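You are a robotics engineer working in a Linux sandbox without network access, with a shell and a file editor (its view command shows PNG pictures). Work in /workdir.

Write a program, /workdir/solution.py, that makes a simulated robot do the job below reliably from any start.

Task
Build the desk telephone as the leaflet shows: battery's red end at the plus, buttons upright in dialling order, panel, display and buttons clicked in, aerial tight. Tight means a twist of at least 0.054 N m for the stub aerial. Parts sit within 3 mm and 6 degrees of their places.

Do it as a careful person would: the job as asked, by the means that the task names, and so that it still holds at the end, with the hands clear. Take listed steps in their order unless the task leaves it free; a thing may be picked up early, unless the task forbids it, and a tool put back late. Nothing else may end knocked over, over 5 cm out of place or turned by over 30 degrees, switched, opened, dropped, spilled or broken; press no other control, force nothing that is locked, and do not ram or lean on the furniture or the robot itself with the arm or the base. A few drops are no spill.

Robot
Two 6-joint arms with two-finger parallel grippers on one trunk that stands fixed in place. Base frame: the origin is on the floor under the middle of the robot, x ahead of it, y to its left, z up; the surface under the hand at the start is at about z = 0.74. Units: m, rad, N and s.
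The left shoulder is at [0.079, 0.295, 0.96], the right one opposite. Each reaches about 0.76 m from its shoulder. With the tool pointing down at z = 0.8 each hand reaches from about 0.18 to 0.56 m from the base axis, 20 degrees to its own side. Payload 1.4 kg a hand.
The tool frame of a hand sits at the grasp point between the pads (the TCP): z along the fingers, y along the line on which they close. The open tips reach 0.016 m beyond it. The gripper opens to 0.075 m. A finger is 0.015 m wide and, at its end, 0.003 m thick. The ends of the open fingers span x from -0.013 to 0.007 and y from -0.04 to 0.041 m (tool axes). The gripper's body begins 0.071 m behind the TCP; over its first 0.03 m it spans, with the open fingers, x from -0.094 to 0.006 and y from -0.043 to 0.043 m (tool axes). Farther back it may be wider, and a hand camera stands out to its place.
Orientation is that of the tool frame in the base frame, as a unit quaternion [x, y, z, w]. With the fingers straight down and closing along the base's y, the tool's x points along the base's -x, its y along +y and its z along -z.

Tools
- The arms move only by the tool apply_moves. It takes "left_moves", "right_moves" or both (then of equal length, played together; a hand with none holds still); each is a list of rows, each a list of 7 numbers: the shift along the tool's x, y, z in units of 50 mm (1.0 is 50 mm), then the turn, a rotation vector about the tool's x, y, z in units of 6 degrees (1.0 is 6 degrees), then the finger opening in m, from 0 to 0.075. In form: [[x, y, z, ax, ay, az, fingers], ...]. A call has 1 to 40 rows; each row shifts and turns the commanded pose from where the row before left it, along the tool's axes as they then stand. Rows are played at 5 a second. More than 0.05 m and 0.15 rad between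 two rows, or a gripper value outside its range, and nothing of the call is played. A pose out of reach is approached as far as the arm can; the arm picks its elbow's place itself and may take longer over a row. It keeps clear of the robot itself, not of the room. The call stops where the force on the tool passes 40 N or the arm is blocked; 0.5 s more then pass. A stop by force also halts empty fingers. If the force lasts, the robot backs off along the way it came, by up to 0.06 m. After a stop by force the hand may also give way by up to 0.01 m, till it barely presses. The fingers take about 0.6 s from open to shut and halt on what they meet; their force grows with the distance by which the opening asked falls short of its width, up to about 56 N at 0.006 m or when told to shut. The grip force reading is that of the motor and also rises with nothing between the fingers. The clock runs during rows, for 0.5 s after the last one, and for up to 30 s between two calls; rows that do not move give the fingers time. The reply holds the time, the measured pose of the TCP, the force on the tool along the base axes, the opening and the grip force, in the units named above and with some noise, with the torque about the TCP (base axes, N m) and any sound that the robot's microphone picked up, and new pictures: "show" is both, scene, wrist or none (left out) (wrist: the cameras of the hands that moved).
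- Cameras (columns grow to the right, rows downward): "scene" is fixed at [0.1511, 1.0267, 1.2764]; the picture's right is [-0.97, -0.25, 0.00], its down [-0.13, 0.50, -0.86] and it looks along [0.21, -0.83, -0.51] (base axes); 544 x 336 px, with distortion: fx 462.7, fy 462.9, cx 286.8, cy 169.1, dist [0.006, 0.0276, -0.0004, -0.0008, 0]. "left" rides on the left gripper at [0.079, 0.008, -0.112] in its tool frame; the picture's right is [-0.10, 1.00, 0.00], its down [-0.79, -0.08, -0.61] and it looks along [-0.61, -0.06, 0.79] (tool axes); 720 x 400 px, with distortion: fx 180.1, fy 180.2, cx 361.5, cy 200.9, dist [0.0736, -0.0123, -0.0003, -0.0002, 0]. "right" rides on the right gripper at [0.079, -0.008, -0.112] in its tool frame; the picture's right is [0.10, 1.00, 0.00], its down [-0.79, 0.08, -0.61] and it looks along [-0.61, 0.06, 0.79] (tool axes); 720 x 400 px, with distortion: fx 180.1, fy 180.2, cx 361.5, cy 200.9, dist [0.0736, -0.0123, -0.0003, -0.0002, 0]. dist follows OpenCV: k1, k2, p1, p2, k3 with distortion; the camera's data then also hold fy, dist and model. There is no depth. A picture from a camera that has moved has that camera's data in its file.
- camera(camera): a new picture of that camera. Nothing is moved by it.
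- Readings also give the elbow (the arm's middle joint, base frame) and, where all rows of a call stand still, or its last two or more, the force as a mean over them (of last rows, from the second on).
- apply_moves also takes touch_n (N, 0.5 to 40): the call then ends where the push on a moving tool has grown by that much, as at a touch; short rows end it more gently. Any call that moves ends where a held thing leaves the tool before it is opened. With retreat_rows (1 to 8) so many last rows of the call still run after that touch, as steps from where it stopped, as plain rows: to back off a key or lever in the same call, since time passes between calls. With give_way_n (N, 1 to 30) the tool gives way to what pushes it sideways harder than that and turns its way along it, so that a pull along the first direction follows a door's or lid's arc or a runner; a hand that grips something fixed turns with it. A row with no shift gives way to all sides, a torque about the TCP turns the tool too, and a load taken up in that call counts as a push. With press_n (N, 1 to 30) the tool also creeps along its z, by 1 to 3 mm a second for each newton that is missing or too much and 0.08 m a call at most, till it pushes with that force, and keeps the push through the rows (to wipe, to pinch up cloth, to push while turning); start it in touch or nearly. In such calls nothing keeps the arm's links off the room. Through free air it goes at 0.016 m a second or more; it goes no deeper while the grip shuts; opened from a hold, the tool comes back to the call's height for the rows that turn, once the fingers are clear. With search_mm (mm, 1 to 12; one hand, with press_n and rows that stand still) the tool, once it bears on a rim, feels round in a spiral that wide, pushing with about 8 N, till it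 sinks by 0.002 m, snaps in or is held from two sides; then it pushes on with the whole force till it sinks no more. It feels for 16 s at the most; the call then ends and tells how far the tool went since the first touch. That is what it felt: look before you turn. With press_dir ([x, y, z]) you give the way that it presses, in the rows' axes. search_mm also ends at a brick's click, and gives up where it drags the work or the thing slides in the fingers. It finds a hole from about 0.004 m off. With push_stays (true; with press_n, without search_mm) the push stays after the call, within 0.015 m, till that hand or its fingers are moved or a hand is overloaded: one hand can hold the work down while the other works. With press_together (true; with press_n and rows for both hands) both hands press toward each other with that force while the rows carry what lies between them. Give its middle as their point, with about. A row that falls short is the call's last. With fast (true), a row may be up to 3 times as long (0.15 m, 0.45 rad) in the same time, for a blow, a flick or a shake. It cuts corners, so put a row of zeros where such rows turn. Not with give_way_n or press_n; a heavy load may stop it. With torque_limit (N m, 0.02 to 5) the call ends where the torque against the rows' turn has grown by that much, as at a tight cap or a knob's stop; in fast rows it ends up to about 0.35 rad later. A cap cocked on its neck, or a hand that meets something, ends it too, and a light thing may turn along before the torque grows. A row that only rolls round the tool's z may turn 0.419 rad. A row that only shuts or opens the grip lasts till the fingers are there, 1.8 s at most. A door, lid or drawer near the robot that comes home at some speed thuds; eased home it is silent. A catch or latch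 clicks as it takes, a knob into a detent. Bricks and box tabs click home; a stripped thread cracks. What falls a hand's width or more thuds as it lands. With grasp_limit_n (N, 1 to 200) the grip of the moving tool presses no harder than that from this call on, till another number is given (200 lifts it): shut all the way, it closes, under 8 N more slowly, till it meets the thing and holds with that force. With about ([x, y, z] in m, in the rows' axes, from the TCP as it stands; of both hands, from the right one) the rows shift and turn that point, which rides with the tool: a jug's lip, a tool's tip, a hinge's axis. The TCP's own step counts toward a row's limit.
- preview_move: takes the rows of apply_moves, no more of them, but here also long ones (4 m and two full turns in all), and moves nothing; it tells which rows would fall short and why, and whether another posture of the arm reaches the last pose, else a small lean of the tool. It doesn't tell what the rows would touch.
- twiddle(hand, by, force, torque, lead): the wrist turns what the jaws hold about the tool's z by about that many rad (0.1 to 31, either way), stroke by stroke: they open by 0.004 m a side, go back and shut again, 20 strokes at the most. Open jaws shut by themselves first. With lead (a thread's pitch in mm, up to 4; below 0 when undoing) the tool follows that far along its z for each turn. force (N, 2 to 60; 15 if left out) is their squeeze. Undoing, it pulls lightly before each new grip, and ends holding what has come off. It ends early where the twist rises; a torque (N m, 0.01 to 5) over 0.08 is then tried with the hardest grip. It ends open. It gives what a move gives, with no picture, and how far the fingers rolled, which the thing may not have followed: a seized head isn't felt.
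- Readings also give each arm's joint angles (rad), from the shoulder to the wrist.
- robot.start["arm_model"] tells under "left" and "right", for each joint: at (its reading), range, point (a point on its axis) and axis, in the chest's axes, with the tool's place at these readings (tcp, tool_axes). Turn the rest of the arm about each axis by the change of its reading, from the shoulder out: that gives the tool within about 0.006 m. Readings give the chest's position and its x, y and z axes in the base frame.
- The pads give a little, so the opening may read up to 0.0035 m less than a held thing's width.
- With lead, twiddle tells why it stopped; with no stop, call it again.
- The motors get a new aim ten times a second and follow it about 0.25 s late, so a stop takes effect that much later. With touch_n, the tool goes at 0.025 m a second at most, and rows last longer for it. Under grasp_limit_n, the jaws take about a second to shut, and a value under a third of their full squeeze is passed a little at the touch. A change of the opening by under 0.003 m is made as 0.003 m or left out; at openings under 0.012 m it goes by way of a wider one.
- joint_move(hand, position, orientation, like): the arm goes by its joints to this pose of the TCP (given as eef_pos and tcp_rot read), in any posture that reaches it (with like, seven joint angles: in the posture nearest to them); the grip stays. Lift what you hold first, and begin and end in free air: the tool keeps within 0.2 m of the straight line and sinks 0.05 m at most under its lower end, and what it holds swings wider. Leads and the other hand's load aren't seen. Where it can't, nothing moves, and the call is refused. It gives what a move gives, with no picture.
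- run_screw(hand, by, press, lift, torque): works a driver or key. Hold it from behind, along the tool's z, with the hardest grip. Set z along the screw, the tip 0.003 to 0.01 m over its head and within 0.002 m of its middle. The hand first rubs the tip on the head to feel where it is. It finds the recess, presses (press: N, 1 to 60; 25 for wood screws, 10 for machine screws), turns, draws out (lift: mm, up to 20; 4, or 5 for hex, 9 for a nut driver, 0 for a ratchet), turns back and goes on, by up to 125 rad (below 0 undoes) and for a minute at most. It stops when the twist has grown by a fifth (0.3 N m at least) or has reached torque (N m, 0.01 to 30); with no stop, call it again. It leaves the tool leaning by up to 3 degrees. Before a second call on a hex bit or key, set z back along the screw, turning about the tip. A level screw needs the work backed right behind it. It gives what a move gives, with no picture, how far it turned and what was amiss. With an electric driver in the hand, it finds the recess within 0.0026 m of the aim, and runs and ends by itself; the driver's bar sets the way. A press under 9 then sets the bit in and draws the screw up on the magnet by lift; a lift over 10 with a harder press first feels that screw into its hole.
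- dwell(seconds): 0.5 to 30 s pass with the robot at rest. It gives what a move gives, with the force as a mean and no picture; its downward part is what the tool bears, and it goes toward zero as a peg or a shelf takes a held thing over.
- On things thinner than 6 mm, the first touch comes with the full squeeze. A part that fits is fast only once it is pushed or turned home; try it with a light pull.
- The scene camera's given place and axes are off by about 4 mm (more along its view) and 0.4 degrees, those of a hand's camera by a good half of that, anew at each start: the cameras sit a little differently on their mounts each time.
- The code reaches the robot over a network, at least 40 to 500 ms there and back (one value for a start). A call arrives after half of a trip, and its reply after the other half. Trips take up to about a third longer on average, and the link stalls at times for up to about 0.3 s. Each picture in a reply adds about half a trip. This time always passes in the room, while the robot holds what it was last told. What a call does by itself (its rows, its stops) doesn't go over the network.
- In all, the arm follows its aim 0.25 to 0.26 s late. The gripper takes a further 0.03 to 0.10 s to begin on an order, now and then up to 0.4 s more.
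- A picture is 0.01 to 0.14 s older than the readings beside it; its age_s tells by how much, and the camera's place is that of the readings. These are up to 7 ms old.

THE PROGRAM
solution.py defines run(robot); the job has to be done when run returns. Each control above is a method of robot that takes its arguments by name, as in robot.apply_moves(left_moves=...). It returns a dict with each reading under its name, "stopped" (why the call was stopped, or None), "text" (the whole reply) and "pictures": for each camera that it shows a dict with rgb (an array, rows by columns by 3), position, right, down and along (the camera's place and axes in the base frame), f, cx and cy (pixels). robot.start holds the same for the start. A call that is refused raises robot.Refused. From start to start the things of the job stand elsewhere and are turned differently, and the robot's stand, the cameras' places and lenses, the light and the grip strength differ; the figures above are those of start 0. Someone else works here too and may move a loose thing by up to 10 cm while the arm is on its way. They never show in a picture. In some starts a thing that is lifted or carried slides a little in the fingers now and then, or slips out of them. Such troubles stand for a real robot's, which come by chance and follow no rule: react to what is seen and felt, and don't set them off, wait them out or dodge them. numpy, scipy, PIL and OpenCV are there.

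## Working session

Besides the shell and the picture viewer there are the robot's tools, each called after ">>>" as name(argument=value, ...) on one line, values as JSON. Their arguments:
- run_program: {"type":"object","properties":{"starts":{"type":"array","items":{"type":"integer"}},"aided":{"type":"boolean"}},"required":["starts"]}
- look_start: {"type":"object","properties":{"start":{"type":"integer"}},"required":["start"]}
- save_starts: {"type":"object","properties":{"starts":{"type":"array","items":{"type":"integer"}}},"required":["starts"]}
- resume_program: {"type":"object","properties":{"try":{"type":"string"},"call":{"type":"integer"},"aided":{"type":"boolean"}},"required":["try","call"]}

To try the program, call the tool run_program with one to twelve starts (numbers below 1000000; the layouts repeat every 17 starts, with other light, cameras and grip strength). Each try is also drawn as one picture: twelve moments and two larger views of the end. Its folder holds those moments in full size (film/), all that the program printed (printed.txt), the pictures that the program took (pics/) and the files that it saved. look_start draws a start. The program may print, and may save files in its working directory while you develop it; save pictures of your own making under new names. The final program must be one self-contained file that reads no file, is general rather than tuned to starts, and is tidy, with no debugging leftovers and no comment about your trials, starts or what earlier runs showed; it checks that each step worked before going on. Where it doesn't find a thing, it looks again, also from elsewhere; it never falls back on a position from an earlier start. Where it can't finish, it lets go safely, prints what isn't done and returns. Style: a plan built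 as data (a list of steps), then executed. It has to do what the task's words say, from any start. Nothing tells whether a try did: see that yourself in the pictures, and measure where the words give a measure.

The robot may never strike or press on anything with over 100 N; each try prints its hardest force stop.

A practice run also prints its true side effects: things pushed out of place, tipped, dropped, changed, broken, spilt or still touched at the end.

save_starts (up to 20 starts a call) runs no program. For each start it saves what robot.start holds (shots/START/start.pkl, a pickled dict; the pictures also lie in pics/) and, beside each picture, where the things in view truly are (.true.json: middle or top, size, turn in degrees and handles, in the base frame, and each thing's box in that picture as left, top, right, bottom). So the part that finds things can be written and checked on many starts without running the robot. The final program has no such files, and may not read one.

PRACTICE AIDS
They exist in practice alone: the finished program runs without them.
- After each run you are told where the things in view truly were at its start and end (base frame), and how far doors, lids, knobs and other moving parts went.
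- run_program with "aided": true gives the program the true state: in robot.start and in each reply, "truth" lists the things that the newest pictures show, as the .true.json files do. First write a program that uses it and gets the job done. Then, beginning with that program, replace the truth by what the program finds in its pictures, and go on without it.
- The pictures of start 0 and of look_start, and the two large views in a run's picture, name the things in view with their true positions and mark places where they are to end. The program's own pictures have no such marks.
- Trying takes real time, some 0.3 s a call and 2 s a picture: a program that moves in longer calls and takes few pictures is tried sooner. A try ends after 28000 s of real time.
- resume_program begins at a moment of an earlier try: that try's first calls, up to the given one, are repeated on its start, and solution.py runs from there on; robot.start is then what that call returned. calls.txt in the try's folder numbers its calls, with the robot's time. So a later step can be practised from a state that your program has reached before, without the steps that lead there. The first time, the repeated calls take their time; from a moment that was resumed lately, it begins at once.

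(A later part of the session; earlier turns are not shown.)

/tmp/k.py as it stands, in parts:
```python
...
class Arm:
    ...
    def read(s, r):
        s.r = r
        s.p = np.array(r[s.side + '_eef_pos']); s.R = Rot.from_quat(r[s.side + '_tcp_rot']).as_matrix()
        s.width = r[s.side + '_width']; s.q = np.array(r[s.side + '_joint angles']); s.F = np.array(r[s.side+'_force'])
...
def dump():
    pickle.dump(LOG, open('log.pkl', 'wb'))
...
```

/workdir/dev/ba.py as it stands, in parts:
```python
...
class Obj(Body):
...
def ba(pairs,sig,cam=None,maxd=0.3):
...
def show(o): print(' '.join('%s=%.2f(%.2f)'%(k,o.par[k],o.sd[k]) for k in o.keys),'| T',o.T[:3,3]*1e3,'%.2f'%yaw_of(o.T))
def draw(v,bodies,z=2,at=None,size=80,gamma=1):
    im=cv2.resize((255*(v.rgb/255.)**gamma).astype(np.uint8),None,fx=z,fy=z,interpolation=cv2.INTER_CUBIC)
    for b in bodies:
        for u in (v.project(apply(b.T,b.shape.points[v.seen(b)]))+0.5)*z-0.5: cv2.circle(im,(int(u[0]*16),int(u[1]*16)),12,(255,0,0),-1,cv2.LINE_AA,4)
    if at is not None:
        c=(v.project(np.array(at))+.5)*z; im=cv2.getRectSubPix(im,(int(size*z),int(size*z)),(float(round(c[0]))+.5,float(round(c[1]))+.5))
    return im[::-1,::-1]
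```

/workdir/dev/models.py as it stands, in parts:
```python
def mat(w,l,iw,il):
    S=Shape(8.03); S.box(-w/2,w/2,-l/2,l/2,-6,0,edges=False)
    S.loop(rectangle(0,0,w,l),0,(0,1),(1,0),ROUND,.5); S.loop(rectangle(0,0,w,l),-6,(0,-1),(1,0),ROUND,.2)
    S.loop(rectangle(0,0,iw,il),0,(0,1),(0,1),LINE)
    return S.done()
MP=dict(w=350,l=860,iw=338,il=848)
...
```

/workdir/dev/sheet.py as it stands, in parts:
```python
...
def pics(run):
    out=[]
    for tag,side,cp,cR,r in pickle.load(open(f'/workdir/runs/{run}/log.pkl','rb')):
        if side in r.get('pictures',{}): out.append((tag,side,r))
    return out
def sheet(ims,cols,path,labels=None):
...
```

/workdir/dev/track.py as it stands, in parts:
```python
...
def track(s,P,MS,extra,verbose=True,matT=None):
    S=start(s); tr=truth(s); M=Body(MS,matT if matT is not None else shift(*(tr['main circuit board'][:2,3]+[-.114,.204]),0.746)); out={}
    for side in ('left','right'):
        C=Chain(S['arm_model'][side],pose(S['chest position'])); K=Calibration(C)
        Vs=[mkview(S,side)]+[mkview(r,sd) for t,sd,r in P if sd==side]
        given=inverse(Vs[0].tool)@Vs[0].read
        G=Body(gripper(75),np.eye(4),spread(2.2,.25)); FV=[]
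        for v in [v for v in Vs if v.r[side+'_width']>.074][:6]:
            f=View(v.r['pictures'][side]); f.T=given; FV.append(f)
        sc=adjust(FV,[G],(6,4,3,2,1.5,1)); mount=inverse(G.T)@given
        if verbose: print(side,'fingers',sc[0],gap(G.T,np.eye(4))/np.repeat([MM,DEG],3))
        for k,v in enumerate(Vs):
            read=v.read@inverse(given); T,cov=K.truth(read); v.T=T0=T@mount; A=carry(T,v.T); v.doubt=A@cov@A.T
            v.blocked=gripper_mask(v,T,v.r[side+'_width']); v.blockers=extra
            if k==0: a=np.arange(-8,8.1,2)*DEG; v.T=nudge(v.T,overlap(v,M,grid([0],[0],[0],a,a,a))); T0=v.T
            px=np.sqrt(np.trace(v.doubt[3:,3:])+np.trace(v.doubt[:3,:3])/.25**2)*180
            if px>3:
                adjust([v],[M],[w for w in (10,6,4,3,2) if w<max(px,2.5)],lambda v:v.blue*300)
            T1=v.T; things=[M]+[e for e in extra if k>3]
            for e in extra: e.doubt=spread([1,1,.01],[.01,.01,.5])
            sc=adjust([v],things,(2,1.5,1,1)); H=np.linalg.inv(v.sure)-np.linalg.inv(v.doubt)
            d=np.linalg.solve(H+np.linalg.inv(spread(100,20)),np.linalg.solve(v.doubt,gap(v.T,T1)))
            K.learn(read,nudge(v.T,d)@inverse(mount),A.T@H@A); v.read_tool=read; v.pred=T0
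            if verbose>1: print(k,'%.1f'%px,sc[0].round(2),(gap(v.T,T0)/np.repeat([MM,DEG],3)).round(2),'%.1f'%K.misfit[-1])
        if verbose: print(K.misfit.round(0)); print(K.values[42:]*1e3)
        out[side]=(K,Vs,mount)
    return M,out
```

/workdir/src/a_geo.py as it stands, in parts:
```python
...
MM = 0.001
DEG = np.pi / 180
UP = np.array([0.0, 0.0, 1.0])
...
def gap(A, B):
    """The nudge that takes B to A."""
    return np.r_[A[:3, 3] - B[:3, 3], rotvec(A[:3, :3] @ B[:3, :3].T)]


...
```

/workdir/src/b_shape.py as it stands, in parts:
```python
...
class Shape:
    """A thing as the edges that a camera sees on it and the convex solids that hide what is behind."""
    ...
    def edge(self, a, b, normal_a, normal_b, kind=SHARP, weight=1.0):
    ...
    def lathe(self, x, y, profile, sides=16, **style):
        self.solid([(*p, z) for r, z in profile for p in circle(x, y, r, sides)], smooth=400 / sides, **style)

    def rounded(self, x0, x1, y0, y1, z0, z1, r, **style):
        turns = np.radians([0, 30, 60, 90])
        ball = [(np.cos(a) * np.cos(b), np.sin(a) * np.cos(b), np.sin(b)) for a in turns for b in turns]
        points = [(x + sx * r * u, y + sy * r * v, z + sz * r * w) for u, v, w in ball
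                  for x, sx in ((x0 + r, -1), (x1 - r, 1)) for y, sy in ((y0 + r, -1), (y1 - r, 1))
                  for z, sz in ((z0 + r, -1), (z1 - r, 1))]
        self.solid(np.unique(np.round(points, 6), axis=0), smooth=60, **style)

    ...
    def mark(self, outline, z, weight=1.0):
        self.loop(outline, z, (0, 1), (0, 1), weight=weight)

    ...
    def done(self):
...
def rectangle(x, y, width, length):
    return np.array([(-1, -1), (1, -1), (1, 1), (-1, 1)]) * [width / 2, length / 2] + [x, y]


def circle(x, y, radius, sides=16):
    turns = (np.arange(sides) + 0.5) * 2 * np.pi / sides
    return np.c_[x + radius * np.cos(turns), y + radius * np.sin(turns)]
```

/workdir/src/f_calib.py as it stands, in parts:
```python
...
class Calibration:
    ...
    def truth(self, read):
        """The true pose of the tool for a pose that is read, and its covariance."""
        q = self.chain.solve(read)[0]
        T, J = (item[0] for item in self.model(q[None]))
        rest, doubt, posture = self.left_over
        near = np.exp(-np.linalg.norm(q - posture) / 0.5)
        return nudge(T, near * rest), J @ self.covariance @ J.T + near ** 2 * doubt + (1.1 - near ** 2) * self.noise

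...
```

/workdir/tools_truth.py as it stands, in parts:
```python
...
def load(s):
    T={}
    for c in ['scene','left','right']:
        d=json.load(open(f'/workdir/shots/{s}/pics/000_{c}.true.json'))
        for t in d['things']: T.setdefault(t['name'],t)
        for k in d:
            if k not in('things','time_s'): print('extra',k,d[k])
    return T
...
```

```bash
cd /workdir; cat dev/sheet.py tools_truth.py; cat > /tmp/t1.py <<'E'
exec(open('/workdir/dev/track.py').read())
bp,bT,pp,pT=pickle.load(open('/tmp/BN.pkl','rb'))
MS=mat(**MP)
P=pics('/workdir/runs/005_start0')
print(len(P),P[0][:2])
t=time.time()
M,out=track(0,P,MS,[],2)
print(time.time()-t)
E
python /tmp/t1.py 2>&1 | tail -130
```

```text
import pickle,cv2,numpy as np
def pics(run):
    out=[]
    for tag,side,cp,cR,r in pickle.load(open(f'/workdir/runs/{run}/log.pkl','rb')):
        if side in r.get('pictures',{}): out.append((tag,side,r))
    return out
def sheet(ims,cols,path,labels=None):
    h=max(i.shape[0] for i in ims);w=max(i.shape[1] for i in ims)
    rows=-(-len(ims)//cols);S=np.zeros((rows*h,cols*w,3),np.uint8)
    for k,i in enumerate(ims):
        i=np.ascontiguousarray(i[...,::-1] if i.ndim==3 else np.dstack([i]*3))
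        if labels is not None: cv2.putText(i,str(labels[k]),(3,14),0,0.5,(0,255,255),1,cv2.LINE_AA)
        S[k//cols*h:k//cols*h+i.shape[0],k%cols*w:k%cols*w+i.shape[1]]=i
    cv2.imwrite(path,S)
import json,sys
def load(s):
    T={}
    for c in ['scene','left','right']:
        d=json.load(open(f'/workdir/shots/{s}/pics/000_{c}.true.json'))
        for t in d['things']: T.setdefault(t['name'],t)
        for k in d:
            if k not in('things','time_s'): print('extra',k,d[k])
    return T
if __name__=='__main__':
    for s in range(17):
        T=load(s)
        print('---',s, json.load(open(f'/workdir/shots/{s}/pics/000_scene.json'))['position'])
        for n,t in T.items():
            ex={k:v for k,v in t.items() if k not in('name','centre','size','yaw','tilt','foot_top_z','box')}
            if s<3 or 'button' not in n: print(f"{n:22s}",t['centre'],t['size'],t['yaw'],t['tilt'],t['foot_top_z'],ex if ex else '')
Traceback (most recent call last):
  File "/tmp/t1.py", line 4, in <module>
    P=pics('/workdir/runs/005_start0')
  File "/workdir/dev/sheet.py", line 4, in pics
    for tag,side,cp,cR,r in pickle.load(open(f'/workdir/runs/{run}/log.pkl','rb')):
                                        ~~~~^^^^^^^^^^^^^^^^^^^^^^^^^^^^^^^^^^^^^
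FileNotFoundError: [Errno 2] No such file or directory: '/workdir/runs//workdir/runs/005_start0/log.pkl'
```

View /workdir/start0/pics/000_scene.png

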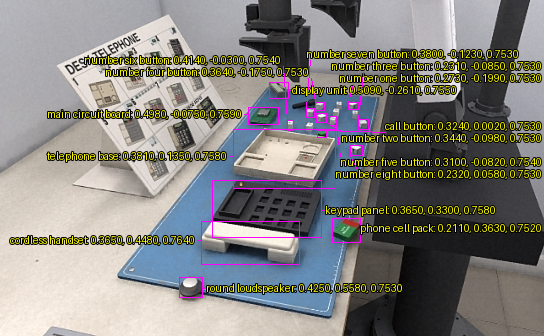

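```bash
cd /workdir; sed -i "s#/workdir/runs/005_start0#005_start0#" /tmp/t1.py; python /tmp/t1.py 2>&1 | tail -130
```

```text
97 ('base', 'left')
left fingers [0.928] [ 6.036 -2.246 -4.563 -0.124 -0.106  0.232]
0 32.1 [0.5] [ 8.48 -3.73  4.01  0.27  0.24 -0.71] 0.0
1 6.0 [0.68] [ 5.27  0.2   2.78  0.19  0.02 -0.12] 0.6
2 4.2 [0.76] [-2.06 -0.19 -0.12  0.21 -0.09  0.34] 2.5
3 3.9 [0.81] [-0.25 -0.43 -0.06  0.1   0.2   0.17] 1.6
4 2.1 [0.76] [ 0.15  0.48  0.67 -0.05 -0.08 -0.23] 2.7
5 2.0 [0.66] [ 0.06 -0.84 -0.14  0.11  0.14 -0.16] 2.9
6 2.5 [0.67] [-2.1  -0.67 -0.28  0.08  0.07 -0.15] 3.2
7 2.5 [0.84] [-1.08  0.11 -0.03  0.07  0.07 -0.02] 0.4
8 1.7 [0.67] [ 0.94 -0.44  0.64  0.01 -0.12  0.22] 5.6
9 3.9 [0.46] [-1.29  0.05 -1.82  0.11  0.2   0.23] 0.9
10 1.6 [0.3] [-0.3  -0.54  0.12 -0.09  0.08 -0.16] 2.5
11 2.1 [0.4] [-0.03 -0.43  0.15 -0.21 -0.11  0.11] 0.9
12 1.8 [0.43] [ 0.06  0.16  0.67  0.03  0.3  -0.18] 4.7
13 1.6 [0.77] [-0.25  0.17 -0.65  0.08  0.15 -0.06] 8.2
14 1.7 [0.48] [-0.04 -0.09 -0.25 -0.05  0.04  0.07] 3.8
15 1.8 [0.4] [-0.19  0.15  0.08 -0.03  0.23 -0.09] 3.5
16 1.5 [0.81] [ 0.36 -0.1  -0.08  0.04  0.04 -0.03] 7.6
17 1.5 [0.43] [-0.05 -0.03 -0.19 -0.04  0.07  0.07] 3.6
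18 1.8 [0.48] [-0.36 -0.71 -0.18  0.01 -0.04  0.2 ] 1.9
19 1.4 [0.3] [ 0.07 -0.53  0.   -0.07 -0.01 -0.18] 2.9
20 1.5 [0.37] [ 0.44  0.83  0.7  -0.06  0.11  0.  ] 3.1
21 1.8 [0.69] [ 0.94 -0.42  0.29 -0.03 -0.18  0.07] 7.0
22 1.6 [0.72] [-0.04  0.82 -0.27 -0.11 -0.02  0.14] 1.8
23 1.5 [0.76] [-0.71  0.17 -0.27 -0.06  0.1   0.16] 3.4
24 1.3 [0.73] [ 0.33 -0.79  0.23 -0.02 -0.09 -0.21] 3.5
25 1.3 [0.7] [ 0.14  0.17 -0.    0.01  0.1  -0.  ] 6.2
26 1.5 [0.78] [-0.49 -0.68 -0.7   0.06  0.04 -0.13] 3.0
27 1.6 [0.77] [-0.37  0.08 -0.1   0.01  0.06 -0.04] 0.9
28 1.3 [0.78] [ 0.29  0.02  0.41 -0.01 -0.1   0.15] 2.3
29 1.6 [0.47] [-0.47 -0.22 -0.22  0.04  0.05  0.18] 1.9
30 1.2 [0.35] [-0.01  0.61  0.7  -0.08  0.06  0.1 ] 3.5
31 1.4 [0.4] [-0.07  0.55  0.48 -0.11  0.14 -0.08] 2.6
32 1.4 [0.43] [ 0.33 -0.06  0.64  0.03  0.07 -0.07] 1.4
33 1.2 [0.75] [ 0.22  0.06  0.25 -0.12  0.02  0.11] 10.1
34 1.3 [0.46] [ 0.01  0.14  0.07 -0.07  0.18  0.04] 5.8
35 1.4 [0.39] [ 0.04 -0.03 -0.21 -0.02  0.06 -0.  ] 0.6
36 1.3 [0.7] [ 0.07  0.34  0.23 -0.11  0.07  0.11] 10.7
37 1.3 [0.6] [ 0.02  0.13 -0.15 -0.06  0.13 -0.01] 4.3
38 1.4 [0.46] [-0.2  -0.01 -0.62  0.03  0.05  0.04] 2.5
39 1.2 [0.42] [-0.09  0.51  0.2  -0.05  0.02  0.06] 3.3
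40 1.3 [0.46] [ 0.37  0.16 -0.04 -0.08  0.11 -0.18] 4.2
41 1.3 [0.71] [ 0.49 -0.5   0.04  0.   -0.03 -0.01] 8.1
42 1.3 [0.45] [ 0.29 -0.34  0.04 -0.02  0.05 -0.1 ] 4.9
43 1.3 [0.79] [-0.36 -0.72  0.29 -0.01  0.07 -0.05] 1.4
44 1.3 [0.8] [ 0.53 -0.94 -0.17 -0.15  0.07 -0.06] 4.8
45 1.3 [0.61] [-0.07  0.12  0.51 -0.01  0.11 -0.06] 1.8
46 1.2 [0.69] [-0.1  -0.1   0.15  0.02 -0.01  0.  ] 0.2
47 1.7 [0.73] [-0.51 -0.09 -0.6  -0.01  0.06  0.11] 7.2
48 1.3 [0.59] [ 0.05  0.11 -0.02 -0.08  0.1  -0.07] 4.7
49 1.4 [0.72] [ 0.79 -0.55  0.03 -0.1   0.01 -0.02] 6.4
50 1.3 [0.71] [-0.08 -0.46 -0.8  -0.03  0.04 -0.05] 2.3
51 1.3 [0.8] [-0.07  0.27 -0.22 -0.03  0.15 -0.1 ] 2.5
52 1.2 [0.75] [ 0.12  0.39  0.04  0.01 -0.    0.06] 6.0
53 1.3 [0.62] [-0.91  0.27  0.61 -0.11 -0.2   0.18] 5.4
54 1.2 [0.69] [-0.67 -0.23 -0.08  0.17  0.01 -0.23] 4.2
55 1.3 [0.7] [-0.6  -0.16 -0.04  0.03  0.02 -0.11] 1.7
56 1.1 [0.65] [-0.58  0.46  0.58 -0.15 -0.04  0.15] 5.3
57 1.3 [0.55] [-0.96  0.18 -0.17  0.18 -0.05  0.15] 4.2
58 1.4 [0.45] [ 0.52 -0.02 -0.37  0.09  0.07  0.07] 1.7
59 1.2 [0.42] [-0.18  0.02 -0.24  0.2   0.07  0.03] 5.8
[ 1.  1.  8.  5.  6.  1.  3.  3.  7.  6.  1.  3.  2.  6.  5.  3.  7.  4.  5.  5.  1.  9.  2.  6.  8.  6.  3.  1.  4.  3.  2.  1.  2. 11.  4.  1. 12.  3.  2.  4.  4.  9.
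  4.  1.  3.  1.  1.  8.  4.  6.  2.  2.  6.  6.  4.  3.  6.  3.  1.  6.]
[ 0.     8.649 -7.856 68.158 36.234 -1.891]
right fingers [0.88] [1.28  1.99  2.276 0.207 0.07  0.071]
0 33.0 [0.5] [ 6.54 -1.78 -1.24  0.62  1.9  -1.08] 0.0
1 10.2 [0.82] [ 6.1   3.09 -1.25 -0.01  0.18 -0.3 ] 2.4
2 5.7 [0.45] [-0.32  0.45  1.61  0.41  0.57  0.65] 2.7
3 5.2 [0.64] [ 1.5  -1.36  0.94  0.26  0.19 -0.12] 1.5
4 2.9 [0.62] [0.47 1.46 0.59 0.01 0.18 0.26] 9.3
5 3.5 [0.75] [ 2.42  0.5   0.08  0.02  0.19 -0.01] 5.3
6 2.6 [0.64] [ 0.58 -0.37 -0.7  -0.    0.1  -0.03] 3.1
7 3.1 [0.73] [ 2.56 -2.31 -0.14  0.16 -0.08 -0.09] 7.5
8 2.3 [0.29] [ 0.46  1.55 -0.39  0.19  0.07 -0.01] 0.8
9 2.3 [0.32] [-1.66  1.07 -0.78 -0.3  -0.   -0.01] 3.5
10 2.1 [0.61] [ 0.77 -1.17 -0.03 -0.04 -0.03 -0.06] 0.7
11 1.5 [0.55] [-0.1   1.36 -0.2  -0.07  0.    0.12] 7.1
12 1.7 [0.7] [ 1.72  0.56 -0.03  0.01 -0.    0.  ] 7.9
13 1.7 [0.7] [ 0.68  0.79 -0.85  0.07  0.1  -0.03] 4.6
14 1.5 [0.76] [ 0.54 -0.56  1.19 -0.06 -0.13 -0.07] 11.2
15 1.9 [0.32] [ 0.66  0.74 -0.5   0.24  0.08  0.09] 2.9
16 1.7 [0.28] [-0.21 -0.01 -0.23 -0.28  0.12 -0.03] 3.5
17 1.5 [0.79] [ 0.1  -0.08  0.43  0.06 -0.04 -0.11] 1.2
18 1.3 [0.35] [-0.16  0.05 -0.45 -0.03  0.04  0.16] 2.8
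19 1.5 [0.75] [ 0.5   0.09  0.24  0.01 -0.03  0.02] 3.3
20 1.6 [0.46] [-0.05  0.05 -0.73  0.01  0.18  0.01] 2.5
21 1.5 [0.56] [-0.19 -0.2   0.32 -0.01 -0.26 -0.12] 5.3
22 1.5 [0.42] [-0.06  0.25 -0.64 -0.1   0.21  0.1 ] 3.2
23 1.5 [0.59] [ 0.12  0.5  -0.66 -0.17  0.02 -0.3 ] 8.5
24 1.7 [0.48] [-0.06 -0.29  0.54  0.32 -0.13  0.13] 3.0
25 1.3 [0.55] [-0.02  0.14 -0.06 -0.08 -0.06  0.  ] 3.8
26 1.3 [0.45] [-0.09 -0.58 -0.09 -0.04  0.13  0.03] 3.1
27 1.4 [0.58] [-1.1   0.27 -0.16 -0.07  0.08 -0.2 ] 6.8
28 1.4 [0.57] [-0.42 -0.17  0.35  0.01  0.09  0.05] 0.9
29 1.3 [0.4] [-0.58 -0.32  0.47 -0.05 -0.21 -0.13] 6.1
30 1.3 [0.53] [-0.12  0.11  0.13 -0.03  0.2  -0.01] 1.8
31 1.4 [0.46] [-0.05  0.16 -0.28  0.01  0.05 -0.17] 2.0
32 1.3 [0.53] [-0.29 -0.86  0.2  -0.05  0.09  0.26] 3.7
33 1.5 [0.77] [-0.66 -0.65  0.13  0.37 -0.01 -0.12] 6.1
34 1.2 [0.69] [ 0.08  0.11  0.05  0.   -0.01  0.05] 3.0
35 1.2 [0.69] [ 0.13 -0.04  0.03  0.02 -0.01 -0.03] 2.3
36 1.1 [0.69] [ 0.03  0.05 -0.08 -0.    0.03  0.04] 1.4
37 1.1 [0.7] [ 0.16 -0.08  0.01  0.02 -0.01 -0.03] 1.4
38 1.1 [0.7] [-0.07  0.07  0.01  0.    0.03  0.04] 1.2
[ 4.  7.  4.  3. 10.  9.  7. 18.  8.  4.  1.  7.  7.  4. 11. 11.  2.  1.  5.  4.  1.  6.  4.  9.  6.  4.  2.  6.  1.  6.  2.  3.  6.  2.  1.  1.  1.  1.  1.]
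[ 0.     7.773  3.233 40.173 17.68   1.214]
2.67409610748291
```

```bash
cd /workdir; cat > /tmp/t2.py <<'E'
exec(open('/workdir/dev/track.py').read())
bp,bT,pp,pT=pickle.load(open('/tmp/BN.pkl','rb'))
MS=mat(**MP)
P=pics('005_start0')
M,out=track(0,P,MS,[],0)
Vs=out['left'][1][1:]+out['right'][1][1:]
for v in Vs: v.T0=v.T
Mo=Obj(mat,MP,M.T,free=''); Mo.maxd=0.45
B=Obj(base,bp,bT,fixed=list(bp)); Pn=Obj(panel,pp,pT,fixed=list(pp))
tr=truth(0); print(tr.keys())
B.T=tr['telephone base']; Pn.T=tr['keypad panel']; B.T[2,3]=Pn.T[2,3]=.746
for v in Vs: v.blockers=[B,Pn]
for sig in (3,2,1.5,1,1,1,1):
    t=ba([(v,[Mo,B,Pn]) for v in Vs],sig,cam=[2,2,2,.4,.4,.4]); print(t.mean(0)); show(Mo)
show(B);show(Pn)
pickle.dump([(v.side,v.T) for v in Vs],open('/tmp/cams5.pkl','wb'))
from tools_truth import load
for n,t in load(0).items(): print(n,t['centre'],t['size'],t['yaw'],t['tilt'],t['foot_top_z'])
E
python /tmp/t2.py 2>&1 | tail -60
```

```text
dict_keys(['telephone base', 'phone cell pack', 'round loudspeaker', 'main circuit board', 'cordless handset', 'keypad panel', 'display unit', 'number one button', 'number two button', 'number three button', 'number four button', 'number five button', 'number six button', 'call button', 'number seven button', 'number eight button'])
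[0.671 0.369]
w=350.27(0.05) l=860.40(0.34) iw=337.51(0.05) il=847.68(0.33) | T [384. 129. 746.] 0.00
[0.427 0.36 ]
w=349.91(0.05) l=860.49(0.35) iw=337.06(0.05) il=847.65(0.34) | T [384. 129. 746.] 0.00
[0.313 0.35 ]
w=349.57(0.05) l=860.37(0.35) iw=336.71(0.05) il=847.51(0.35) | T [384. 129. 746.] 0.00
[0.214 0.323]
w=349.32(0.06) l=860.13(0.37) iw=336.46(0.05) il=847.29(0.36) | T [384. 129. 746.] 0.00
[0.204 0.332]
w=349.17(0.06) l=859.90(0.37) iw=336.32(0.05) il=847.07(0.36) | T [384. 129. 746.] 0.00
[0.199 0.336]
w=349.10(0.06) l=859.77(0.37) iw=336.25(0.05) il=846.95(0.36) | T [384. 129. 746.] 0.00
[0.195 0.339]
w=349.08(0.06) l=859.71(0.37) iw=336.22(0.05) il=846.88(0.36) | T [384. 129. 746.] 0.00
 | T [381.369 134.83  746.   ] -94.18
 | T [365.697 329.329 746.   ] -90.00
telephone base [0.381, 0.135, 0.758] [0.19, 0.18, 0.024] -94.0 0 [0.746, 0.77]
phone cell pack [0.211, 0.363, 0.752] [0.046, 0.032, 0.012] -109.0 0 [0.746, 0.758]
round loudspeaker [0.425, 0.558, 0.753] [0.036, 0.036, 0.014] -55.0 0 [0.746, 0.761]
main circuit board [0.498, -0.075, 0.759] [0.1, 0.056, 0.011] -90.0 0 [0.754, 0.765]
cordless handset [0.365, 0.448, 0.764] [0.044, 0.162, 0.036] -90.0 0 [0.746, 0.782]
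keypad panel [0.365, 0.33, 0.758] [0.132, 0.18, 0.024] -90.0 0 [0.746, 0.77]
display unit [0.509, -0.261, 0.755] [0.08, 0.032, 0.018] -55.0 0 [0.746, 0.764]
number one button [0.273, -0.199, 0.753] [0.02, 0.014, 0.017] -132.0 90 [0.746, 0.76]
number two button [0.344, -0.098, 0.753] [0.02, 0.014, 0.017] 53.0 90 [0.746, 0.76]
number three button [0.231, -0.085, 0.753] [0.02, 0.014, 0.017] -68.0 90 [0.746, 0.76]
number four button [0.364, -0.175, 0.753] [0.02, 0.014, 0.017] 78.0 90 [0.746, 0.76]
number five button [0.31, -0.082, 0.754] [0.02, 0.014, 0.017] -97.0 0 [0.746, 0.763]
number six button [0.414, -0.03, 0.754] [0.02, 0.014, 0.017] -82.0 0 [0.746, 0.763]
call button [0.324, 0.002, 0.753] [0.02, 0.014, 0.017] 57.0 90 [0.746, 0.76]
number seven button [0.38, -0.123, 0.753] [0.02, 0.014, 0.017] 91.0 90 [0.746, 0.76]
number eight button [0.232, 0.058, 0.753] [0.02, 0.014, 0.017] 148.0 90 [0.746, 0.76]
```

```bash
cd /workdir; sed -i 's/^MP=.*/MP=dict(w=350,l=860,iw=337.1,il=847.2)/' dev/models.py; cat > dev/v5.py <<'E'
exec(open('/workdir/dev/track.py').read())
bp,bT,pp,pT=pickle.load(open('/tmp/BN.pkl','rb'))
MS=mat(**MP); P=pics('005_start0'); M,out=track(0,P,MS,[],0)
Vs=out['left'][1][1:]+out['right'][1][1:]
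for v in Vs: v.T0=v.T; v.blockers=[]
tr=truth(0)
E
cat > /tmp/t3.py <<'E'
exec(open('/workdir/dev/v5.py').read())
ims=[];lab=[]
for name,idx,size in (('cordless handset',range(40,46),240),('round loudspeaker',range(46,52),80),('phone cell pack',range(52,58),100)):
    for i in idx:
        ims.append(draw(Vs[i],[],z=240/size,at=tr[name][:3,3]+[0,0,.01],size=size)); lab.append(i)
for name,idx,size in (('main circuit board',range(59,65),160),('display unit',range(65,71),120)):
    for i in idx:
        ims.append(draw(Vs[i],[],z=240/size,at=tr[name][:3,3]+[0,0,.01],size=size)); lab.append(i)
sheet(ims,6,'/tmp/a.png',lab)
E
python /tmp/t3.py
```

```text
(no output)
```

View /tmp/a.png

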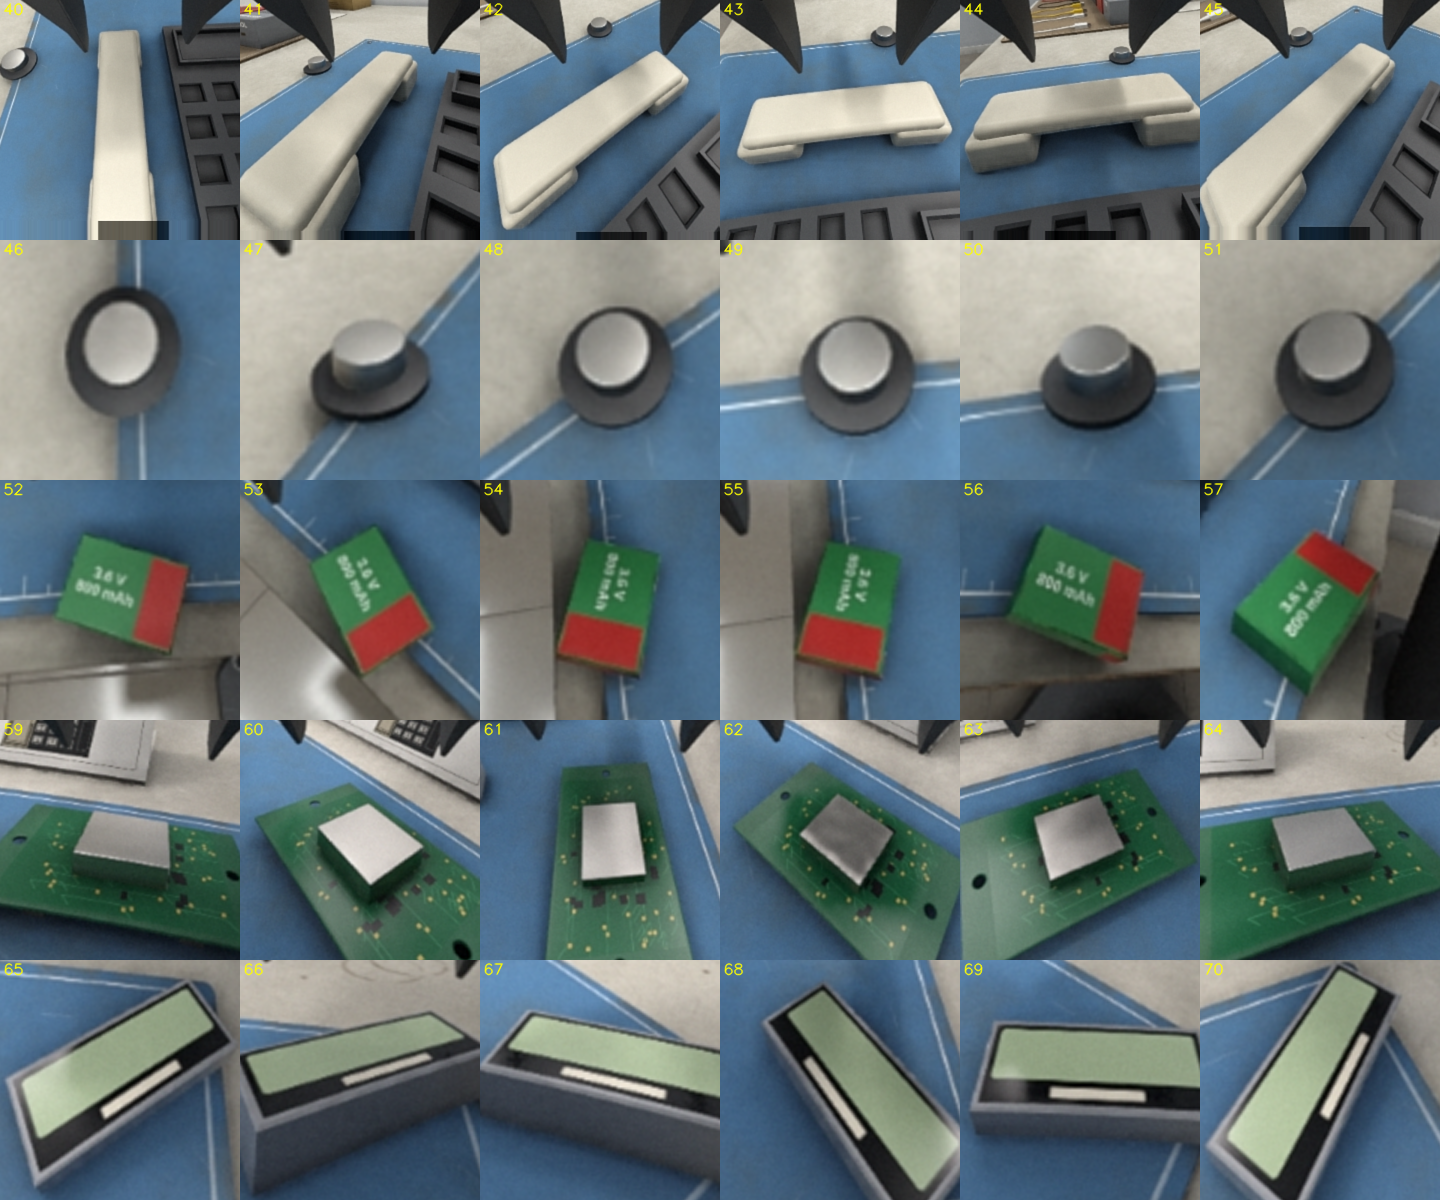

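```bash
cd /workdir; cat >> dev/models.py <<'E'
def handset(fw,fl,fy,fh,fr,bw,bl,b0,br):
    S=Shape(3.07)
    for s in(-1,1): S.rounded(-fw/2,fw/2,s*fy-fl/2,s*fy+fl/2,0,fh,fr,foot=.3)
    S.rounded(-bw/2,bw/2,-bl/2,bl/2,b0,36,br)
    return S.done()
HP=dict(fw=44,fl=44,fy=59,fh=24,fr=4,bw=36,bl=158,b0=22,br=4)
def speaker(R,t,r,h):
    S=Shape(2.07); S.lathe(0,0,[(R,0),(R,t)],sides=24,foot=.5); S.lathe(0,0,[(r,t),(r,h)],sides=20,foot=.1); return S.done()
SP=dict(R=18,t=3,r=10,h=14)
def battery(w,l,h,x):
    S=Shape(2.07); S.box(-w/2,w/2,-l/2,l/2,0,h,foot=.3); S.edge((x,-l/2,h),(x,l/2,h),UP,UP); return S.done()
AP=dict(w=46,l=32,h=12,x=11)
def board(w,l,t,cx,cy,cw,cl,ch,hx,hy,hr):
    S=Shape(3.07); S.box(-w/2,w/2,-l/2,l/2,0,t,foot=.3); S.box(cx-cw/2,cx+cw/2,cy-cl/2,cy+cl/2,t,ch,foot=0.1)
    for s in(-1,1): S.mark(circle(s*hx,hy,hr,8),t)
    return S.done()
CP=dict(w=100,l=56,t=1.6,cx=0,cy=0,cw=30,cl=24,ch=11,hx=43,hy=0,hr=2.5)
def display(w,l,h,gw,gl,sy,sw,sl,ty,tw,tl):
    S=Shape(3.07); S.box(-w/2,w/2,-l/2,l/2,0,h,foot=.3); S.mark(rectangle(0,0,gw,gl),h); S.mark(rectangle(0,sy,sw,sl),h);S.mark(rectangle(0,ty,tw,tl),h); return S.done()
DP=dict(w=80,l=32,h=18,gw=77,gl=29,sy=3.5,sw=72,sl=19,ty=-11,tw=32,tl=3.5)
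E
cat > /tmp/t4.py <<'E'
exec(open('/workdir/dev/v5.py').read())
ims=[]
for name,idx,size,f,p,fx in (('cordless handset',range(40,46),240,handset,HP,()),('round loudspeaker',range(46,52),80,speaker,SP,()),('phone cell pack',range(52,58),100,battery,AP,()),('main circuit board',range(59,65),190,board,CP,('t',)),('display unit',range(65,71),140,display,DP,())):
    o=Obj(f,p,tr[name],fixed=fx); Mo=Obj(mat,MP,M.T,free='',fixed=list(MP)); Mo.maxd=.4; o.maxd=.26
    V=[v for v in Vs if np.linalg.norm(v.T[:3,3]-o.T[:3,3])<.26]
    for sig in (4,3,3,2,2,1.5,1.5,1,1,1,1):
        t=ba([(v,[Mo,o]) for v in V],sig,cam=[.5,.5,.5,.15,.15,.15])
    print(name,len(V),t.mean(0)); show(o)
    for i in list(idx)[:4]: ims.append(draw(Vs[i],[o],z=300/size,at=tr[name][:3,3]+[0,0,.01],size=size))
sheet(ims,4,'/tmp/a.png')
E
python /tmp/t4.py
```

```text
cordless handset 34 [0.151 0.451]
fw=44.10(0.10) fl=43.55(0.22) fy=58.60(0.08) fh=26.30(0.28) fr=4.63(0.18) bw=38.35(0.09) bl=159.33(0.20) b0=21.64(0.15) br=6.03(0.13) | T [365.895 447.289 746.   ] -89.95
round loudspeaker 13 [0.16  0.416]
R=18.41(0.05) t=0.89(0.13) r=11.07(0.03) h=13.69(0.12) | T [429.474 557.887 746.   ] -58.42
phone cell pack 37 [0.134 0.425]
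w=45.87(0.09) l=34.19(0.08) h=10.91(0.14) x=8.23(0.06) | T [213.659 362.446 746.   ] -109.68
main circuit board 21 [0.174 0.363]
w=100.24(0.09) l=57.15(0.12) cx=-0.07(0.04) cy=0.47(0.13) cw=33.99(0.06) cl=23.63(0.23) ch=10.50(0.06) hx=43.11(0.08) hy=0.83(0.09) hr=0.38(0.06) | T [498.895 -75.511 754.   ] -90.02
display unit 18 [0.166 0.461]
w=78.46(0.14) l=28.38(0.05) h=18.31(0.07) gw=77.11(0.11) gl=28.37(0.05) sy=3.95(0.03) sw=72.49(0.15) sl=20.48(0.04) ty=-11.92(0.04) tw=32.99(0.32) tl=4.57(0.06) | T [ 510.215 -261.607  746.   ] -54.78
```

View /tmp/a.png

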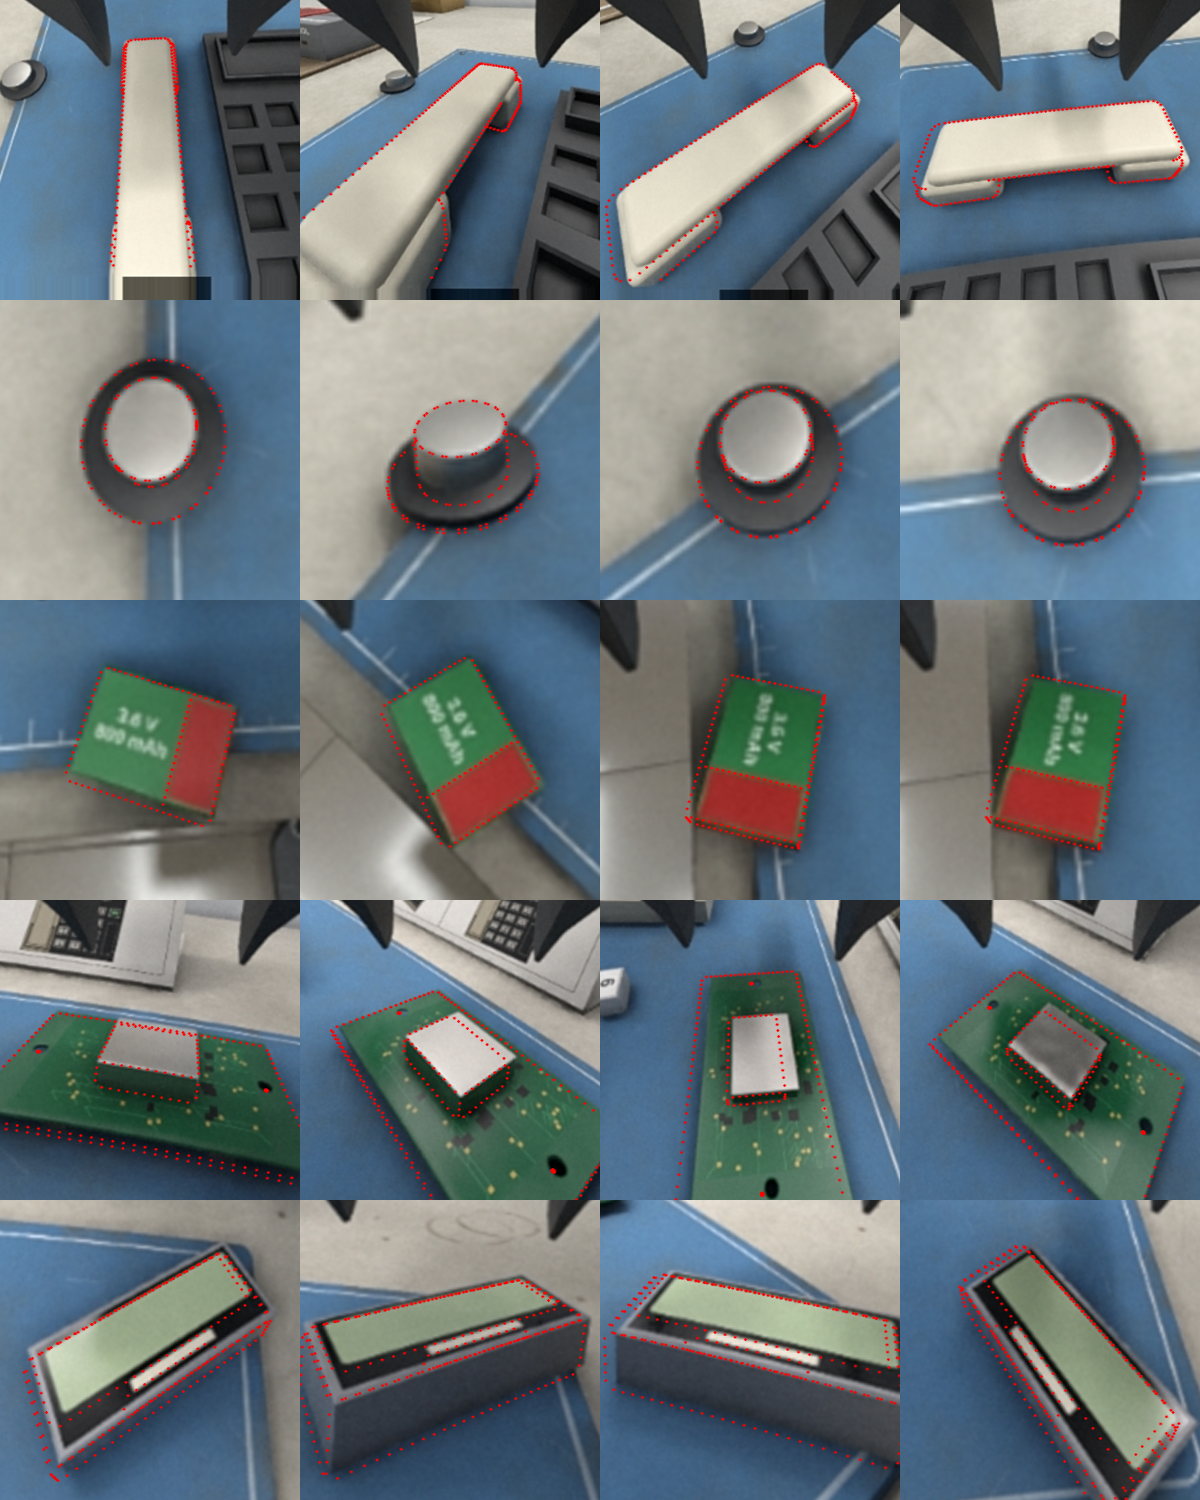

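```bash
cd /workdir; cat > /tmp/t5.py <<'E'
exec(open('/workdir/dev/v5.py').read())
cams=pickle.load(open('/tmp/cams5.pkl','rb'))
U=np.repeat([MM,DEG],3)
for i,(v,(s,T)) in enumerate(zip(Vs,cams)):
    if i%4==0: print(i,s,(gap(T,v.T)/U).round(1),(np.sqrt(np.diag(v.sure))/U).round(2))
ims=[]
for i in (42,43,61,66):
    ims.append(draw(Vs[i],[M],z=1.0))
sheet(ims,2,'/tmp/a.png')
E
python /tmp/t5.py
```

```text
0 left [ 0.9 -1.8 -0.2  0.1  0.1  0.2] [1.07 2.76 0.67 0.12 0.23 0.14]
4 left [ 0.4 -1.  -0.3  0.1  0.1  0.1] [0.88 1.59 0.55 0.07 0.19 0.08]
8 left [-0.4 -0.7 -1.5 -0.1 -0.1  0. ] [0.5  1.54 0.45 0.05 0.11 0.04]
12 left [ 0.   0.1  0.1 -0.1  0.1 -0.1] [0.85 1.16 0.72 0.1  0.16 0.12]
16 left [-1.2  1.6  0.7 -0.2  0.  -0.4] [0.87 1.17 0.63 0.07 0.15 0.11]
20 left [ 0.   1.5 -1.2 -0.  -0.1 -0.1] [0.95 0.98 0.6  0.08 0.09 0.09]
24 left [ 0.4  1.  -0.5 -0.1  0.   0. ] [0.74 0.79 0.48 0.07 0.08 0.08]
28 left [ 0.8 -0.7 -0.6  0.   0.2 -0. ] [0.39 1.13 0.46 0.04 0.1  0.02]
32 left [ 0.7  0.9 -0.3 -0.   0.1  0. ] [0.61 0.77 0.47 0.06 0.11 0.09]
36 left [ 0.6  0.5  0.3 -0.1  0.2 -0.2] [0.74 0.82 0.38 0.08 0.09 0.11]
40 left [-0.3 -0.2 -0.5  0.  -0.1  0. ] [0.79 0.55 0.58 0.08 0.12 0.08]
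44 left [ 1.7  0.6 -0.1 -0.   0.3  0. ] [0.59 0.49 0.2  0.08 0.08 0.09]
48 left [ 0.2  0.5 -0.9 -0.1 -0.  -0. ] [0.83 0.44 0.69 0.11 0.14 0.07]
52 left [-0.   0.6 -1.4  0.1 -0.2 -0. ] [0.25 0.62 0.43 0.05 0.07 0.02]
56 left [ 0.9 -0.8 -0.3  0.2  0.1  0. ] [0.17 0.62 0.59 0.05 0.06 0.02]
60 right [ 0.   1.  -0.9  0.1 -0.2  0.1] [1.6  2.93 1.27 0.12 0.16 0.15]
64 right [ 1.9 -0.6 -1.1  0.1  0.1  0.2] [1.27 2.28 0.76 0.11 0.18 0.17]
68 right [-0.1  0.2 -0.7  0.   0.1 -0. ] [0.75 0.21 0.75 0.07 0.17 0.05]
72 right [-0.4 -0.  -0.4 -0.  -0.1  0. ] [0.87 0.6  0.69 0.08 0.13 0.09]
76 right [ 0.1  0.1 -0.2 -0.1  0.   0.1] [0.74 0.38 0.55 0.04 0.11 0.08]
80 right [ 0.1 -0.6 -0.5  0.  -0.  -0. ] [0.85 0.98 0.5  0.05 0.09 0.11]
84 right [-1.2 -0.5 -0.6  0.  -0.1  0.1] [0.8  0.64 0.57 0.05 0.1  0.1 ]
88 right [ 0.6  0.4 -0.5 -0.1 -0.   0. ] [0.13 0.64 0.49 0.04 0.07 0.05]
92 right [ 0.3 -0.5 -0.6  0.   0.   0. ] [0.7  0.97 0.33 0.04 0.12 0.04]
96 right [ 0.1 -0.4 -0.7  0.  -0.   0. ] [0.69 0.95 0.32 0.04 0.12 0.04]
```

View /tmp/a.png

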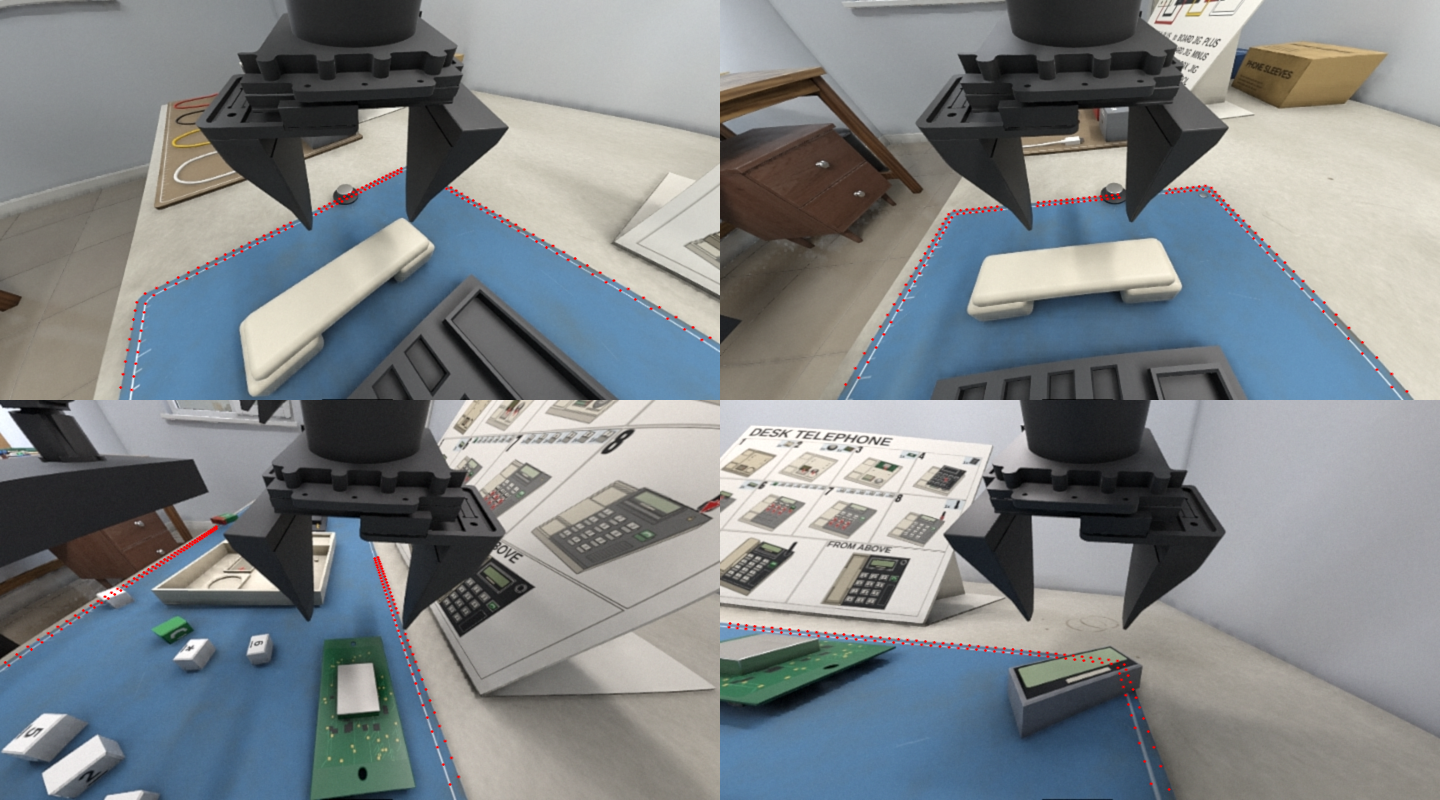

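```bash
cd /workdir; sed -i 's/\[-.114,.204\]/[-.1183,.204]/' dev/track.py; python /tmp/t2.py 2>&1 | sed -n 2,17p | tail -5;  python /tmp/t4.py
```

```text
w=348.75(0.05) l=859.22(0.33) iw=335.82(0.04) il=846.38(0.32) | T [379.7 129.  746. ] 0.00
[0.167 0.447]
w=348.76(0.05) l=859.25(0.33) iw=335.83(0.04) il=846.41(0.32) | T [379.7 129.  746. ] 0.00
 | T [380.948 134.352 746.   ] -94.22
 | T [364.97  329.117 746.   ] -90.00
cordless handset 34 [0.139 0.532]
fw=44.40(0.08) fl=44.30(0.08) fy=59.10(0.03) fh=27.17(0.10) fr=4.93(0.10) bw=37.93(0.08) bl=152.66(0.15) b0=19.57(0.10) br=5.90(0.11) | T [365.01  447.254 746.   ] -89.94
round loudspeaker 13 [0.143 0.45 ]
R=18.08(0.03) t=3.65(0.11) r=11.08(0.03) h=13.74(0.10) | T [425.284 557.853 746.   ] -57.98
phone cell pack 37 [0.133 0.432]
w=45.82(0.09) l=31.38(0.07) h=11.00(0.14) x=8.20(0.06) | T [210.75  361.906 746.   ] -109.69
main circuit board 17 [0.17  0.467]
w=100.35(0.09) l=55.68(0.06) cx=-0.01(0.04) cy=0.08(0.05) cw=34.09(0.06) cl=28.00(0.06) ch=10.49(0.05) hx=43.20(0.06) hy=0.06(0.06) hr=2.66(0.04) | T [497.97  -75.122 754.   ] -90.00
display unit 18 [0.201 0.435]
w=79.78(0.11) l=31.60(0.06) h=18.01(0.07) gw=76.65(0.11) gl=27.72(0.05) sy=3.77(0.03) sw=72.84(0.13) sl=20.33(0.05) ty=-10.29(0.03) tw=31.73(0.26) tl=3.26(0.06) | T [ 509.132 -261.781  746.   ] -54.78
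```

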